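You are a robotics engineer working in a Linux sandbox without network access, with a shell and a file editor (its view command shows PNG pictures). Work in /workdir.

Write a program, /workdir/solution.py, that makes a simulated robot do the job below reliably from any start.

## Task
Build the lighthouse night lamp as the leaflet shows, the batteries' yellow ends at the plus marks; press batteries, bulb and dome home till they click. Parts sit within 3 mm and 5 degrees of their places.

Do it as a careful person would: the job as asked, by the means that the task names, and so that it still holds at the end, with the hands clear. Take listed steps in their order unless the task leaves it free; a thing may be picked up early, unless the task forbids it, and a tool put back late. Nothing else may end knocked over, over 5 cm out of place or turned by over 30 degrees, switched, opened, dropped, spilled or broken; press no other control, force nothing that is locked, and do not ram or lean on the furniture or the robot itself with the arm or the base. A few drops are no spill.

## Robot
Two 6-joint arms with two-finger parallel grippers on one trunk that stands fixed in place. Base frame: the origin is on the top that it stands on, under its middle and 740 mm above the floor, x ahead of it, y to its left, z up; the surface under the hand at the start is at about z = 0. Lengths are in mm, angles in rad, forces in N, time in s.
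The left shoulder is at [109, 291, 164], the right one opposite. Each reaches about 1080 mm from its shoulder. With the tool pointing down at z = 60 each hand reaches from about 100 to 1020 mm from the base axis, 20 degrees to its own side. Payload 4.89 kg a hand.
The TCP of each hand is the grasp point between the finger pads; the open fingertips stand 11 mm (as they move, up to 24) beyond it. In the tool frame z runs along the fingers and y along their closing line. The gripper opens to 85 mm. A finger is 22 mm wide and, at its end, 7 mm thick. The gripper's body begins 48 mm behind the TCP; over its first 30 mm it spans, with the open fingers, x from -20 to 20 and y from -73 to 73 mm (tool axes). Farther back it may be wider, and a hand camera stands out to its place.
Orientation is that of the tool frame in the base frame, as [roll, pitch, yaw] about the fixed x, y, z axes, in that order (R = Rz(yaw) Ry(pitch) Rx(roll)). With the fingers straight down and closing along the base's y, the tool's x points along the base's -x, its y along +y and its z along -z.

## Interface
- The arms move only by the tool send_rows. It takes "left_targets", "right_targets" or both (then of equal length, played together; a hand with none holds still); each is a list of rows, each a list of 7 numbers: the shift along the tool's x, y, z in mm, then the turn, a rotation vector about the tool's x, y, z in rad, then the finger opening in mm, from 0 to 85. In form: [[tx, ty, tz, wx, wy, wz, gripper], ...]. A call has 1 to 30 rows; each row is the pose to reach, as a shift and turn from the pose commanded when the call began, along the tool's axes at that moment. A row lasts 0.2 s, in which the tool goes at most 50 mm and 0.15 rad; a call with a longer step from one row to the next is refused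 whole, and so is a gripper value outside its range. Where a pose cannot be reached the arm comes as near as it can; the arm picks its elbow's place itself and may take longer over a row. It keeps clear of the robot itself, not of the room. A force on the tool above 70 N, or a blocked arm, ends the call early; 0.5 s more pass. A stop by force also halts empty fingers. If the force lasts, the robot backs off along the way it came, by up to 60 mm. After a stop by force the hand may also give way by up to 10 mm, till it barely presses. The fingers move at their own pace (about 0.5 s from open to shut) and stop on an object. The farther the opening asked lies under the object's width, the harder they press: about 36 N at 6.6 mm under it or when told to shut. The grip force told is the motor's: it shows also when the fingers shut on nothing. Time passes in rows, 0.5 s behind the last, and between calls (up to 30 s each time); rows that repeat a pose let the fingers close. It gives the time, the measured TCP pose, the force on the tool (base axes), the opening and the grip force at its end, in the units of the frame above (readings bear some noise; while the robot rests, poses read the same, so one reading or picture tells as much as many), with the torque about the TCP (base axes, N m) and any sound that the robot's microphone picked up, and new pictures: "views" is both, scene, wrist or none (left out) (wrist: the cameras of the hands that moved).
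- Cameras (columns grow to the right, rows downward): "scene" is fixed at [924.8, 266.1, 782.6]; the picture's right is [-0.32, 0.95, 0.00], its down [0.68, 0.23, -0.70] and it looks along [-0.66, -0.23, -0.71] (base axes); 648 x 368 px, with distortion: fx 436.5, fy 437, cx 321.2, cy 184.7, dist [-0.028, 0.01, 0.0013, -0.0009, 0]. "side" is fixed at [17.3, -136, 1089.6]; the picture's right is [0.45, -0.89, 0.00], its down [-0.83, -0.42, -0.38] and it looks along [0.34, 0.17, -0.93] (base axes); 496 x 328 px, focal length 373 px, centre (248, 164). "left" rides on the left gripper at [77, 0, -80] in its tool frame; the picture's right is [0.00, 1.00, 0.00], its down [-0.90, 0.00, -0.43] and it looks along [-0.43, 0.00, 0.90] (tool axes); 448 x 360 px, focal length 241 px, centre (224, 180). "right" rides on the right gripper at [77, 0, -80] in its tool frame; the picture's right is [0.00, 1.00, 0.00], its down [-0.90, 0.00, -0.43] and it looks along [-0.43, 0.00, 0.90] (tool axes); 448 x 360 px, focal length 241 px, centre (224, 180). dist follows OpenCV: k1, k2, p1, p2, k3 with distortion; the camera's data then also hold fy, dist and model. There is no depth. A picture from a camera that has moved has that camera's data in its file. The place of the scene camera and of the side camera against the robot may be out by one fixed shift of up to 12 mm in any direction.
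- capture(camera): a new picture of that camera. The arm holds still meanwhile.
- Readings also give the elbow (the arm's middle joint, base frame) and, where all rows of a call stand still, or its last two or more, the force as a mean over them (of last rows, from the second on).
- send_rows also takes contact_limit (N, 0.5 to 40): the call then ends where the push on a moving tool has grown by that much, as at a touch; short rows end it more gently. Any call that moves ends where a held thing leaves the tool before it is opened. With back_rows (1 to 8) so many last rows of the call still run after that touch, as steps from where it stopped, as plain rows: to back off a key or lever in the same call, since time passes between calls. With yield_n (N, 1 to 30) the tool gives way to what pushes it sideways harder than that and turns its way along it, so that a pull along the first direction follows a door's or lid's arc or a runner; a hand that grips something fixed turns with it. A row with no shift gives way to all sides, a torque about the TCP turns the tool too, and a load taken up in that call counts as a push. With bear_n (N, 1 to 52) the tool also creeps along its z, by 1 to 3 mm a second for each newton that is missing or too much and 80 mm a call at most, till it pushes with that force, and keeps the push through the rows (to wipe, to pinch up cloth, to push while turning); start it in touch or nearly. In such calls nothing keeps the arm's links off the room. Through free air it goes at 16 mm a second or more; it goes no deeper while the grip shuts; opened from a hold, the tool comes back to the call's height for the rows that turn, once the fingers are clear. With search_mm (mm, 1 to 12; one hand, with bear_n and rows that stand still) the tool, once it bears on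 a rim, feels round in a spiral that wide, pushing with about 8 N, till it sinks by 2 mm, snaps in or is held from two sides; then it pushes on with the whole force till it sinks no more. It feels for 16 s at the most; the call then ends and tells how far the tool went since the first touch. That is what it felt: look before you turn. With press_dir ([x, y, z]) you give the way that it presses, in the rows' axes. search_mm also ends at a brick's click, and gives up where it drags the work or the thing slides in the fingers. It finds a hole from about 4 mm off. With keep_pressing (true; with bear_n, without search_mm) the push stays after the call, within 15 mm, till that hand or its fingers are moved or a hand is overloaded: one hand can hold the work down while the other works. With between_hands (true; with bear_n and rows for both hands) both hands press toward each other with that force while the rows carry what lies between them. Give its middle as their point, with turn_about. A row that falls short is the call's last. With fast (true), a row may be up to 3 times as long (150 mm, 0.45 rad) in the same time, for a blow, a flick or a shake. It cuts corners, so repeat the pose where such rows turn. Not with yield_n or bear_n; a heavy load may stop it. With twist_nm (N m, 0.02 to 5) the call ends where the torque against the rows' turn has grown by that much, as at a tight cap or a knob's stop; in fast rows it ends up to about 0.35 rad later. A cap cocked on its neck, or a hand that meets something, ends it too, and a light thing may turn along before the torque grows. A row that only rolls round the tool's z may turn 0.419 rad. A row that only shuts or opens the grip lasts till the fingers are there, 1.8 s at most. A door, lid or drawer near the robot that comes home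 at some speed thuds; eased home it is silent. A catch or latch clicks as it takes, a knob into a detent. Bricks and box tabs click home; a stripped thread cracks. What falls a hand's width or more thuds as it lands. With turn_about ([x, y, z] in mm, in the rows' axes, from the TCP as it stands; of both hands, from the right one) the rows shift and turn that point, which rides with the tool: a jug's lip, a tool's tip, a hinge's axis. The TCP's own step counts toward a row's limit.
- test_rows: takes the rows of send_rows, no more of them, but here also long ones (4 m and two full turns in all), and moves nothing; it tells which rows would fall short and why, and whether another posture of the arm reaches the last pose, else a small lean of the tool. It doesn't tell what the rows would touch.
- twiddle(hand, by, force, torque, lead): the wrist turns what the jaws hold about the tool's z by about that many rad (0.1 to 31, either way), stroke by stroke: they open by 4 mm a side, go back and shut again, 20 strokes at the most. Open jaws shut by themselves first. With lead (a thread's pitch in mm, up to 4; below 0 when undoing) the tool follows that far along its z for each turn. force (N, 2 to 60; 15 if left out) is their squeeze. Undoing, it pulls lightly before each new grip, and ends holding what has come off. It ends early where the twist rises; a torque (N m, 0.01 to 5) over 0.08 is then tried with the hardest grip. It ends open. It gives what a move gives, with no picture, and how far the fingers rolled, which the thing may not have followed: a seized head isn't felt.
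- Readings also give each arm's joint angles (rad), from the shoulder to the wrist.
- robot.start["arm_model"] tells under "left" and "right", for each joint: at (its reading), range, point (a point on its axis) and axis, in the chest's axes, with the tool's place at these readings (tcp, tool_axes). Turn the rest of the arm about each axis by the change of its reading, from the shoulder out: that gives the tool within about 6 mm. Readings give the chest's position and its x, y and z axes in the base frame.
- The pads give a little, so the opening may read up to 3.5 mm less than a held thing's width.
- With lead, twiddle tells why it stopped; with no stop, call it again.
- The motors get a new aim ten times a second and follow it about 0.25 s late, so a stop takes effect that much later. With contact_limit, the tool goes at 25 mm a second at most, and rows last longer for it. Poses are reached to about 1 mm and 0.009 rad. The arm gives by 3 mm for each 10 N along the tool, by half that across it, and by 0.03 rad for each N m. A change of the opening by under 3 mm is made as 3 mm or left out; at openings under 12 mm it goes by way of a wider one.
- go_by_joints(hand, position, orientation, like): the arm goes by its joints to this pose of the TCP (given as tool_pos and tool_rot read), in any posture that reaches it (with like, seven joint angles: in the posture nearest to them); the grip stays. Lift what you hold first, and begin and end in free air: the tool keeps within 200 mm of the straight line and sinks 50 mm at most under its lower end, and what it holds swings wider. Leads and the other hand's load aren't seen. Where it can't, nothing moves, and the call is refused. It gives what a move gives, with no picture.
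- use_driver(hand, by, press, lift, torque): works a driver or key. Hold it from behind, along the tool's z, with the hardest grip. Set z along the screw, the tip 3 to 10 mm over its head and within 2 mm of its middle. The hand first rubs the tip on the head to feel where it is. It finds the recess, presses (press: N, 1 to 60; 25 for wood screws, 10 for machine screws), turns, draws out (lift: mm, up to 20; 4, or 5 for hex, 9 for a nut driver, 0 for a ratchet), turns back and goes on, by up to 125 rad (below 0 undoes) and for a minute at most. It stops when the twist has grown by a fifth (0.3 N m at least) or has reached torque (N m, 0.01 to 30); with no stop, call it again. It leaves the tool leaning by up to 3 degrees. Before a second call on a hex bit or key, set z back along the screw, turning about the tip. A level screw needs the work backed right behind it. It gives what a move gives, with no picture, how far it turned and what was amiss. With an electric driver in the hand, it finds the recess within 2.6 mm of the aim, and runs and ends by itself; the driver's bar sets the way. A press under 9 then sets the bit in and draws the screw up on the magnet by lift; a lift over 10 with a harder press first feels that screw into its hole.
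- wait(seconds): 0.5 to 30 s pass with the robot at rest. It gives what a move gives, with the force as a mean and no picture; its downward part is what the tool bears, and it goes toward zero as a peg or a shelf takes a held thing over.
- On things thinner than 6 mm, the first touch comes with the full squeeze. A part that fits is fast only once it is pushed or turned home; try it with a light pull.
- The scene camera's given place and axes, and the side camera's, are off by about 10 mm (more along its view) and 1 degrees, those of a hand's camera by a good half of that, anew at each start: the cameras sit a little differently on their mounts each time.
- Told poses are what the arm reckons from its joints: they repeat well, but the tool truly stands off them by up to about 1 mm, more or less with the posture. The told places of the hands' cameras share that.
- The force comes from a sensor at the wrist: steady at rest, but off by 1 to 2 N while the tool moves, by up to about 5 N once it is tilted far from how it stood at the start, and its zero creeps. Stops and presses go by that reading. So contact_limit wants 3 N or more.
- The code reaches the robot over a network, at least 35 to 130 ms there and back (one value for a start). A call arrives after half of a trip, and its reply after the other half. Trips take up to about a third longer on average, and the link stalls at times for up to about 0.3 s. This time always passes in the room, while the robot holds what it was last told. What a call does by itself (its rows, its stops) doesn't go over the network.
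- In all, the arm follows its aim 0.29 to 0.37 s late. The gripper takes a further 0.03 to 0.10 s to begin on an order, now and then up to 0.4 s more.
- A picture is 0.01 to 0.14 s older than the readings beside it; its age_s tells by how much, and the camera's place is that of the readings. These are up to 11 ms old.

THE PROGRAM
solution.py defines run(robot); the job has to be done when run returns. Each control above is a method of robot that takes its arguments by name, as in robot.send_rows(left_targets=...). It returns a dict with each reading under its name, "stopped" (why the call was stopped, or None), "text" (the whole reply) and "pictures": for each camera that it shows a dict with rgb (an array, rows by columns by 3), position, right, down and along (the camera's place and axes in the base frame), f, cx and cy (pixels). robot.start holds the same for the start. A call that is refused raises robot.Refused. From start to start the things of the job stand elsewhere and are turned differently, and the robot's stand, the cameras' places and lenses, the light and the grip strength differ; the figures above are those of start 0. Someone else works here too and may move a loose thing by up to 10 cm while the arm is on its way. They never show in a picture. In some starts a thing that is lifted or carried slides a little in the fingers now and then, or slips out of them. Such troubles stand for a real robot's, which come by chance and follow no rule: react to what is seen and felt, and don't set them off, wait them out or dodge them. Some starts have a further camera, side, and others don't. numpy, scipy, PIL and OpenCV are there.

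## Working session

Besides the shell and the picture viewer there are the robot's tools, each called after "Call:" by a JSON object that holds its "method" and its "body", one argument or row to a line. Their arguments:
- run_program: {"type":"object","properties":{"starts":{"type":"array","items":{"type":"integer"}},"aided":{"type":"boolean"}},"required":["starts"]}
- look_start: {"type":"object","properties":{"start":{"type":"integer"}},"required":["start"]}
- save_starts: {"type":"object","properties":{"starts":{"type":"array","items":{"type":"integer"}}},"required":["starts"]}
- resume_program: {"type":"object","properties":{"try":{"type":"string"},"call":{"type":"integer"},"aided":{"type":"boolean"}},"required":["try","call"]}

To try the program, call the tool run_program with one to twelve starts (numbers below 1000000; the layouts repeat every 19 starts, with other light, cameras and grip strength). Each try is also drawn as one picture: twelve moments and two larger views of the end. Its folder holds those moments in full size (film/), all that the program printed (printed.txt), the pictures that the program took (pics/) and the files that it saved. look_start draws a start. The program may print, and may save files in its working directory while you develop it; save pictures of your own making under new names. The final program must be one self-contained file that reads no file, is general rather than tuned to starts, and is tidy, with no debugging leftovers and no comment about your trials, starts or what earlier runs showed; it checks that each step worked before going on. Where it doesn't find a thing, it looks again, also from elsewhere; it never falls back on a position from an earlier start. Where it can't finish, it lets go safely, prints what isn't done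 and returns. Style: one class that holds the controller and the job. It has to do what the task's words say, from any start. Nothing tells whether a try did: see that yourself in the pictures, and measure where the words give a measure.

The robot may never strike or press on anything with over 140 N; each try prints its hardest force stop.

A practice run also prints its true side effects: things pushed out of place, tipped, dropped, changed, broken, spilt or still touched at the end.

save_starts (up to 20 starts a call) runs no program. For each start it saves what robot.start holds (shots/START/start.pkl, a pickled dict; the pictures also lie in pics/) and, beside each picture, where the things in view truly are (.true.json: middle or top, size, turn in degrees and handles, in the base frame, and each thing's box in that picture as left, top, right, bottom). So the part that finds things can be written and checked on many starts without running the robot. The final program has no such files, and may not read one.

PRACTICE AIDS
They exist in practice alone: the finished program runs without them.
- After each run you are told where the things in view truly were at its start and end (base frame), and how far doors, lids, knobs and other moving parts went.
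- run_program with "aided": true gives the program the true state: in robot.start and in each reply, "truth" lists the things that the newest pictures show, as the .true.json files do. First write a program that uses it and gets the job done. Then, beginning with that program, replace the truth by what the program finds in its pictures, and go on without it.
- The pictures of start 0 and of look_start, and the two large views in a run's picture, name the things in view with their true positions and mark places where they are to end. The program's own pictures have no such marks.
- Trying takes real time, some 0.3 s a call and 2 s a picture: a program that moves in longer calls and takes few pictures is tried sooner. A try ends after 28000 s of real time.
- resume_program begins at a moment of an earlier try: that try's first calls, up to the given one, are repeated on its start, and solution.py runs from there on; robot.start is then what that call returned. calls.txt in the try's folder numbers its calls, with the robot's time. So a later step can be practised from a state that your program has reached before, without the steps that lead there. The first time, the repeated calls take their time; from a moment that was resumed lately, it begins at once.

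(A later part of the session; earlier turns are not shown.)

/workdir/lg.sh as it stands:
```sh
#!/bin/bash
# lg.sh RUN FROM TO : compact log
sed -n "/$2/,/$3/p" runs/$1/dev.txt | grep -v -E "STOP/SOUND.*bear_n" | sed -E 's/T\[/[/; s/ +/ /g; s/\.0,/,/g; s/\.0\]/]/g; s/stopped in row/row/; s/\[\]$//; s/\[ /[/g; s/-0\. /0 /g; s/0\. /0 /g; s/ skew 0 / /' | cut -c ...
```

Call:
{"method": "run_program", "body": {
  "starts": [58,68,41,43,45,48,53,56],
  "aided": true
}}

```text
start 58: the program ran to its end; ended at 1195 s after 766 calls; force stops 0; side effects: none; picture: runs/016_start58/film.png
truly, at the start (base frame, mm): keeper house middle [431.0, -190.0, 29.0], turned 44.0 degrees; house roof middle [400.0, -364.0, 32.0], turned -95.0 degrees; widest tower ring middle [415.0, 215.0, 27.0], turned -90.0 degrees; second widest tower ring middle [422.0, 393.0, 27.0], turned -161.0 degrees; second narrowest tower ring middle [487.0, 294.0, 24.0], turned -77.0 degrees; narrowest tower ring middle [320.0, 210.0, 27.0], turned -90.0 degrees; lantern gallery middle [295.0, -365.0, 20.0], turned 93.0 degrees; lantern tube middle [235.0, 310.0, 25.0], turned -90.0 degrees; poplar tree middle [167.0, 247.0, 12.0], turned -91.0 degrees; poplar tree middle [138.0, 131.0, 28.0], turned -165.0 degrees; lamp battery middle [156.0, -103.0, 7.0], turned -43.0 degrees; lamp battery middle [151.0, -157.0, 7.0], turned -21.0 degrees; lantern bulb middle [230.0, 405.0, 16.0], turned 68.0 degrees; lantern dome middle [181.0, -358.0, 20.0], turned -52.0 degrees; lighthouse leaflet middle [597.0, 33.0, 133.0], turned -91.0 degrees; lighthouse island base middle [335.0, 20.0, 26.0], turned -90.0 degrees
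truly, at the end (base frame, mm): keeper house middle [351.0, -20.0, 49.0], turned 90.0 degrees; house roof middle [352.0, -21.0, 86.0], turned -90.0 degrees; widest tower ring middle [349.0, 84.0, 47.0], turned -89.0 degrees; second widest tower ring middle [350.0, 84.0, 77.0], turned -180.0 degrees; second narrowest tower ring middle [350.0, 83.0, 107.0], turned -82.0 degrees; narrowest tower ring middle [350.0, 83.0, 137.0], turned -90.0 degrees; lantern gallery middle [350.0, 83.0, 160.0], turned 120.0 degrees; lantern tube middle [350.0, 83.0, 177.0], turned -116.0 degrees; poplar tree middle [283.0, -72.0, 57.0], turned -168.0 degrees; poplar tree middle [282.0, 41.0, 57.0], turned 179.0 degrees; lamp battery middle [367.0, -21.0, 40.0], turned -90.0 degrees; lamp battery middle [336.0, -21.0, 40.0], turned -90.0 degrees; lantern bulb middle [350.0, 83.0, 174.0], turned 10.0 degrees; lantern dome middle [350.0, 83.0, 204.0], turned -1.0 degrees
The lamp is built.
clock 1196 cpu 60 calls 727 views 153

start 68: the program ran to its end; ended at 1741 s after 1047 calls; force stops 0; side effects: none; picture: runs/016_start68/film.png
truly, at the start (base frame, mm): keeper house middle [406.0, -199.0, 29.0], turned -46.0 degrees; house roof middle [469.0, -365.0, 32.0], turned -77.0 degrees; widest tower ring middle [415.0, 215.0, 27.0], turned -90.0 degrees; second widest tower ring middle [477.0, 390.0, 25.0], turned 146.0 degrees; second narrowest tower ring middle [415.0, 310.0, 27.0], turned -90.0 degrees; narrowest tower ring middle [320.0, 210.0, 27.0], turned -90.0 degrees; lantern gallery middle [305.0, -305.0, 20.0], turned -90.0 degrees; lantern tube middle [166.0, 392.0, 16.0], turned 88.0 degrees; poplar tree middle [264.0, 409.0, 37.0],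 turned -48.0 degrees; poplar tree middle [155.0, -27.0, 28.0], turned -86.0 degrees; lamp battery middle [153.0, -202.0, 7.0], turned 94.0 degrees; lamp battery middle [158.0, -120.0, 7.0], turned 119.0 degrees; lantern bulb middle [186.0, 285.0, 11.0], turned -161.0 degrees; lantern dome middle [142.0, -282.0, 16.0], turned 101.0 degrees; lighthouse leaflet middle [597.0, 15.0, 133.0], turned -89.0 degrees; lighthouse island base middle [335.0, 20.0, 26.0], turned -90.0 degrees
truly, at the end (base frame, mm): keeper house middle [351.0, -21.0, 49.0], turned -90.0 degrees; house roof middle [351.0, -21.0, 86.0], turned -90.0 degrees; widest tower ring middle [350.0, 84.0, 47.0], turned -90.0 degrees; second widest tower ring middle [350.0, 83.0, 77.0], turned -180.0 degrees; second narrowest tower ring middle [351.0, 83.0, 107.0], turned -97.0 degrees; narrowest tower ring middle [351.0, 83.0, 137.0], turned -90.0 degrees; lantern gallery middle [351.0, 83.0, 160.0], turned -31.0 degrees; lantern tube middle [351.0, 83.0, 177.0], turned 172.0 degrees; poplar tree middle [284.0, -71.0, 57.0], turned -78.0 degrees; poplar tree middle [283.0, 41.0, 57.0], turned -70.0 degrees; lantern bulb middle [351.0, 83.0, 174.0], turned -161.0 degrees; lantern dome middle [344.0, 239.0, 25.0], turned 130.0 degrees
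Stopped: the dome cannot be put in its place.
Not done: dome.
clock 1742 cpu 94 calls 984 views 219

start 41: the program ran to its end; ended at 708 s after 402 calls; force stops 0; side effects: none; picture: runs/016_start41/film.png
truly, at the start (base frame, mm): keeper house middle [395.0, -230.0, 29.0], turned -90.0 degrees; house roof middle [417.0, -374.0, 32.0], turned -67.0 degrees; widest tower ring middle [455.0, 174.0, 27.0], turned 101.0 degrees; second widest tower ring middle [432.0, 349.0, 27.0], turned 124.0 degrees; second narrowest tower ring middle [415.0, 260.0, 27.0], turned -90.0 degrees; narrowest tower ring middle [320.0, 160.0, 27.0], turned -90.0 degrees; lantern gallery middle [305.0, -355.0, 20.0], turned -90.0 degrees; lantern tube middle [235.0, 260.0, 25.0], turned -90.0 degrees; poplar tree middle [132.0, 194.0, 28.0], turned -134.0 degrees; poplar tree middle [208.0, -36.0, 37.0], turned -104.0 degrees; lamp battery middle [174.0, -286.0, 12.0], turned -7.0 degrees; lamp battery middle [169.0, -227.0, 7.0], turned -160.0 degrees; lantern bulb middle [158.0, 317.0, 7.0], turned 134.0 degrees; lantern dome middle [196.0, -435.0, 20.0], turned -14.0 degrees; lighthouse leaflet middle [600.0, -30.0, 133.0], turned -90.0 degrees; lighthouse island base middle [335.0, -30.0, 26.0], turned -90.0 degrees
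truly, at the end (base frame, mm): keeper house middle [395.0, -230.0, 29.0], turned -90.0 degrees; house roof middle [417.0, -374.0, 32.0], turned -67.0 degrees; widest tower ring middle [455.0, 174.0, 27.0], turned 101.0 degrees; second widest tower ring middle [432.0, 349.0, 27.0], turned 124.0 degrees; second narrowest tower ring middle [415.0, 260.0, 27.0], turned -90.0 degrees; narrowest tower ring middle [320.0, 160.0, 27.0], turned -90.0 degrees; lantern gallery middle [305.0, -355.0, 20.0], turned -90.0 degrees; lantern tube middle [235.0, 260.0, 25.0], turned -90.0 degrees; poplar tree middle [132.0, 194.0, 28.0], turned -134.0 degrees; poplar tree middle [208.0, -36.0, 37.0], turned -104.0 degrees; lamp battery middle [136.0, -184.0, 7.0], turned -90.0 degrees; lamp battery middle [367.0, -70.0, 40.0], turned -90.0 degrees; lantern bulb middle [158.0, 317.0, 7.0], turned 134.0 degrees; lantern dome middle [196.0, -435.0, 20.0], turned -14.0 degrees
Stopped: the battery cannot be put in its place.
Not done: battery, house, roof, tree, tree, widest ring, second widest ring, second narrowest ring, narrowest ring, gallery, bulb, tube, dome.
clock 708 cpu 43 calls 372 views 86

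start 43: the program ran to its end; ended at 1301 s after 805 calls; force stops 0; side effects: none; picture: runs/016_start43/film.png
truly, at the start (base frame, mm): keeper house middle [452.0, -170.0, 29.0], turned 80.0 degrees; house roof middle [471.0, -337.0, 32.0], turned 101.0 degrees; widest tower ring middle [398.0, 192.0, 27.0], turned -4.0 degrees; second widest tower ring middle [320.0, 305.0, 27.0], turned -90.0 degrees; second narrowest tower ring middle [473.0, 346.0, 27.0], turned -72.0 degrees; narrowest tower ring middle [320.0, 210.0, 27.0], turned -90.0 degrees; lantern gallery middle [319.0, -380.0, 17.0], turned -81.0 degrees; lantern tube middle [204.0, 424.0, 21.0], turned 86.0 degrees; poplar tree middle [186.0, 258.0, 28.0], turned -3.0 degrees; poplar tree middle [277.0, 418.0, 28.0], turned -155.0 degrees; lamp battery middle [230.0, -175.0, 20.0], turned -90.0 degrees; lamp battery middle [172.0, -120.0, 7.0], turned 84.0 degrees; lantern bulb middle [150.0, 291.0, 7.0], turned -173.0 degrees; lantern dome middle [153.0, -255.0, 16.0], turned -24.0 degrees; lighthouse leaflet middle [600.0, 20.0, 133.0], turned -90.0 degrees; lighthouse island base middle [335.0, 20.0, 26.0], turned -90.0 degrees
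truly, at the end (base frame, mm): keeper house middle [351.0, -20.0, 49.0], turned 90.0 degrees; house roof middle [351.0, -20.0, 86.0], turned 90.0 degrees; widest tower ring middle [349.0, 84.0, 47.0], turned -6.0 degrees; second widest tower ring middle [349.0, 84.0, 77.0], turned -90.0 degrees; second narrowest tower ring middle [349.0, 84.0, 107.0], turned -75.0 degrees; narrowest tower ring middle [349.0, 84.0, 137.0], turned -90.0 degrees; lantern gallery middle [349.0, 84.0, 160.0], turned 7.0 degrees; lantern tube middle [349.0, 84.0, 177.0], turned 66.0 degrees; poplar tree middle [282.0, 42.0, 57.0], turned -20.0 degrees; poplar tree middle [283.0, -71.0, 57.0], turned 179.0 degrees; lamp battery middle [336.0, -20.0, 40.0], turned -91.0 degrees; lamp battery middle [367.0, -20.0, 40.0], turned -90.0 degrees; lantern bulb middle [349.0, 84.0, 174.0], turned -62.0 degrees; lantern dome middle [349.0, 84.0, 204.0], turned 5.0 degrees
The lamp is built.
clock 1301 cpu 60 calls 761 views 167

start 45: the program ran to its end; ended at 1189 s after 728 calls; force stops 0; side effects: none; picture: runs/016_start45/film.png
truly, at the start (base frame, mm): keeper house middle [438.0, -277.0, 29.0], turned 87.0 degrees; house roof middle [399.0, -441.0, 32.0], turned -156.0 degrees; widest tower ring middle [414.0, 139.0, 27.0], turned 14.0 degrees; second widest tower ring middle [320.0, 205.0, 27.0], turned -90.0 degrees; second narrowest tower ring middle [434.0, 296.0, 27.0], turned 101.0 degrees; narrowest tower ring middle [320.0, 110.0, 27.0], turned -90.0 degrees; lantern gallery middle [305.0, -405.0, 20.0], turned -90.0 degrees; lantern tube middle [83.0, 280.0, 16.0], turned 157.0 degrees; poplar tree middle [142.0, -196.0, 28.0], turned 72.0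 degrees; poplar tree middle [146.0, -81.0, 28.0], turned -66.0 degrees; lamp battery middle [230.0, -275.0, 20.0], turned -90.0 degrees; lamp battery middle [177.0, -294.0, 7.0], turned -96.0 degrees; lantern bulb middle [180.0, 217.0, 7.0], turned -148.0 degrees; lantern dome middle [211.0, -484.0, 20.0], turned -121.0 degrees; lighthouse leaflet middle [596.0, -81.0, 133.0], turned -89.0 degrees; lighthouse island base middle [335.0, -80.0, 26.0], turned -90.0 degrees
truly, at the end (base frame, mm): keeper house middle [351.0, -121.0, 49.0], turned 90.0 degrees; house roof middle [351.0, -121.0, 86.0], turned -90.0 degrees; widest tower ring middle [350.0, -16.0, 47.0], turned -1.0 degrees; second widest tower ring middle [350.0, -16.0, 77.0], turned -91.0 degrees; second narrowest tower ring middle [350.0, -16.0, 107.0], turned 57.0 degrees; narrowest tower ring middle [350.0, -16.0, 137.0], turned -90.0 degrees; lantern gallery middle [351.0, -16.0, 160.0], turned -74.0 degrees; lantern tube middle [351.0, -15.0, 177.0], turned 123.0 degrees; poplar tree middle [283.0, -171.0, 57.0], turned 88.0 degrees; poplar tree middle [282.0, -58.0, 57.0], turned -87.0 degrees; lantern bulb middle [351.0, -16.0, 174.0], turned 109.0 degrees; lantern dome middle [351.0, -15.0, 204.0], turned -52.0 degrees
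The lamp is built.
clock 1189 cpu 70 calls 687 views 148

start 48: the program ran to its end; ended at 1238 s after 740 calls; force stops 0; side effects: none; picture: runs/016_start48/film.png
truly, at the start (base frame, mm): keeper house middle [420.0, -267.0, 29.0], turned -86.0 degrees; house roof middle [442.0, -445.0, 32.0], turned 7.0 degrees; widest tower ring middle [426.0, 113.0, 27.0], turned -53.0 degrees; second widest tower ring middle [320.0, 205.0, 27.0], turned -90.0 degrees; second narrowest tower ring middle [417.0, 249.0, 27.0], turned -177.0 degrees; narrowest tower ring middle [320.0, 110.0, 27.0], turned -90.0 degrees; lantern gallery middle [305.0, -405.0, 20.0], turned -90.0 degrees; lantern tube middle [84.0, 185.0, 16.0], turned 45.0 degrees; poplar tree middle [62.0, 127.0, 28.0], turned 2.0 degrees; poplar tree middle [270.0, 328.0, 13.0], turned 144.0 degrees; lamp battery middle [161.0, 3.0, 7.0], turned 143.0 degrees; lantern bulb middle [141.0, 214.0, 7.0], turned -131.0 degrees; lantern dome middle [202.0, -468.0, 25.0], turned 9.0 degrees; lighthouse leaflet middle [596.0, -98.0, 133.0], turned -90.0 degrees; lighthouse island base middle [335.0, -80.0, 26.0], turned -90.0 degrees; lighthouse kit board middle [335.0, -80.0, 10.0], turned -90.0 degrees
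truly, at the end (base frame, mm): keeper house middle [351.0, -120.0, 49.0], turned -90.0 degrees; house roof middle [351.0, -121.0, 86.0], turned 90.0 degrees; widest tower ring middle [349.0, -16.0, 47.0], turned -78.0 degrees; second widest tower ring middle [349.0, -16.0, 77.0], turned -90.0 degrees; second narrowest tower ring middle [350.0, -16.0, 107.0], turned 148.0 degrees; narrowest tower ring middle [349.0, -16.0, 137.0], turned -89.0 degrees; lantern gallery middle [350.0, -16.0, 160.0], turned -61.0 degrees; lantern tube middle [350.0, -16.0, 177.0], turned 12.0 degrees; poplar tree middle [283.0, -58.0, 57.0], turned 10.0 degrees; poplar tree middle [283.0, -171.0, 57.0], turned 142.0 degrees; lamp battery middle [367.0, -120.0, 40.0], turned -90.0 degrees; lantern dome middle [350.0, -16.0, 204.0], turned 34.0 degrees
The lamp is built.
clock 1238 cpu 72 calls 703 views 149

start 53: the program ran to its end; ended at 1079 s after 649 calls; force stops 0; side effects: none; picture: runs/016_start53/film.png
truly, at the start (base frame, mm): keeper house middle [443.0, -181.0, 29.0], turned 152.0 degrees; house roof middle [411.0, -376.0, 31.0], turned 135.0 degrees; widest tower ring middle [421.0, 227.0, 27.0], turned 162.0 degrees; second widest tower ring middle [320.0, 305.0, 27.0], turned -90.0 degrees; second narrowest tower ring middle [455.0, 370.0, 27.0], turned 52.0 degrees; narrowest tower ring middle [320.0, 210.0, 27.0], turned -90.0 degrees; lantern gallery middle [311.0, -368.0, 20.0], turned 13.0 degrees; lantern tube middle [235.0, 310.0, 25.0], turned -90.0 degrees; poplar tree middle [156.0, 150.0, 28.0], turned 168.0 degrees; poplar tree middle [171.0, -49.0, 28.0], turned -169.0 degrees; lamp battery middle [129.0, -175.0,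 7.0], turned 166.0 degrees; lamp battery middle [164.0, -229.0, 7.0], turned -29.0 degrees; lantern dome middle [124.0, -299.0, 16.0], turned 115.0 degrees; lighthouse leaflet middle [600.0, 20.0, 133.0], turned -90.0 degrees; lighthouse island base middle [335.0, 20.0, 26.0], turned -90.0 degrees; lighthouse kit board middle [335.0, 20.0, 10.0], turned -90.0 degrees
truly, at the end (base frame, mm): keeper house middle [351.0, -20.0, 49.0], turned 90.0 degrees; house roof middle [351.0, -20.0, 86.0], turned 90.0 degrees; widest tower ring middle [349.0, 84.0, 47.0], turned 145.0 degrees; second widest tower ring middle [349.0, 84.0, 77.0], turned -90.0 degrees; second narrowest tower ring middle [349.0, 84.0, 107.0], turned 14.0 degrees; narrowest tower ring middle [348.0, 84.0, 137.0], turned -90.0 degrees; lantern gallery middle [348.0, 84.0, 160.0], turned 49.0 degrees; lantern tube middle [348.0, 85.0, 177.0], turned -106.0 degrees; poplar tree middle [283.0, -72.0, 57.0], turned 157.0 degrees; poplar tree middle [282.0, 42.0, 57.0], turned -140.0 degrees; lamp battery middle [367.0, -21.0, 40.0], turned -90.0 degrees; lamp battery middle [336.0, -21.0, 40.0], turned -90.0 degrees; lantern dome middle [348.0, 85.0, 204.0], turned 162.0 degrees
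The lamp is built.
clock 1079 cpu 51 calls 619 views 145

start 56: the program ran to its end; ended at 1183 s after 757 calls; force stops 0; side effects: none; picture: runs/016_start56/film.png
truly, at the start (base frame, mm): keeper house middle [395.0, -280.0, 29.0], turned -90.0 degrees; house roof middle [418.0, -477.0, 31.0], turned -16.0 degrees; widest tower ring middle [453.0, 110.0, 27.0], turned -107.0 degrees; second widest tower ring middle [320.0, 205.0, 27.0], turned -90.0 degrees; second narrowest tower ring middle [434.0, 271.0, 27.0], turned -93.0 degrees; narrowest tower ring middle [320.0, 110.0, 27.0], turned -90.0 degrees; lantern gallery middle [481.0, -382.0, 18.0], turned 87.0 degrees; lantern tube middle [98.0, 228.0, 16.0], turned -163.0 degrees; poplar tree middle [101.0, 84.0, 28.0], turned 171.0 degrees; poplar tree middle [137.0, 162.0, 12.0], turned -86.0 degrees; lamp battery middle [167.0, -252.0, 7.0], turned 150.0 degrees; lamp battery middle [149.0, -312.0, 7.0], turned -29.0 degrees; lantern bulb middle [178.0, 316.0, 7.0], turned -45.0 degrees; lantern dome middle [227.0, -380.0, 25.0], turned -90.0 degrees; lighthouse leaflet middle [600.0, -80.0, 133.0], turned -90.0 degrees; lighthouse island base middle [335.0, -80.0, 26.0], turned -90.0 degrees
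truly, at the end (base frame, mm): keeper house middle [351.0, -121.0, 49.0], turned -90.0 degrees; house roof middle [351.0, -120.0, 86.0], turned 90.0 degrees; widest tower ring middle [349.0, -16.0, 47.0], turned -141.0 degrees; second widest tower ring middle [349.0, -16.0, 77.0], turned -90.0 degrees; second narrowest tower ring middle [349.0, -16.0, 107.0], turned -139.0 degrees; narrowest tower ring middle [349.0, -16.0, 137.0], turned -90.0 degrees; lantern gallery middle [349.0, -16.0, 160.0], turned 137.0 degrees; lantern tube middle [349.0, -16.0, 177.0], turned 159.0 degrees; poplar tree middle [282.0, -59.0, 57.0], turned 129.0 degrees; poplar tree middle [283.0, -171.0, 57.0], turned 28.0 degrees; lamp battery middle [367.0, -120.0, 40.0], turned -90.0 degrees; lantern bulb middle [349.0, -16.0, 174.0], turned -11.0 degrees; lantern dome middle [349.0, -16.0, 204.0], turned -77.0 degrees
The lamp is built.
clock 1183 cpu 59 calls 715 views 163
```

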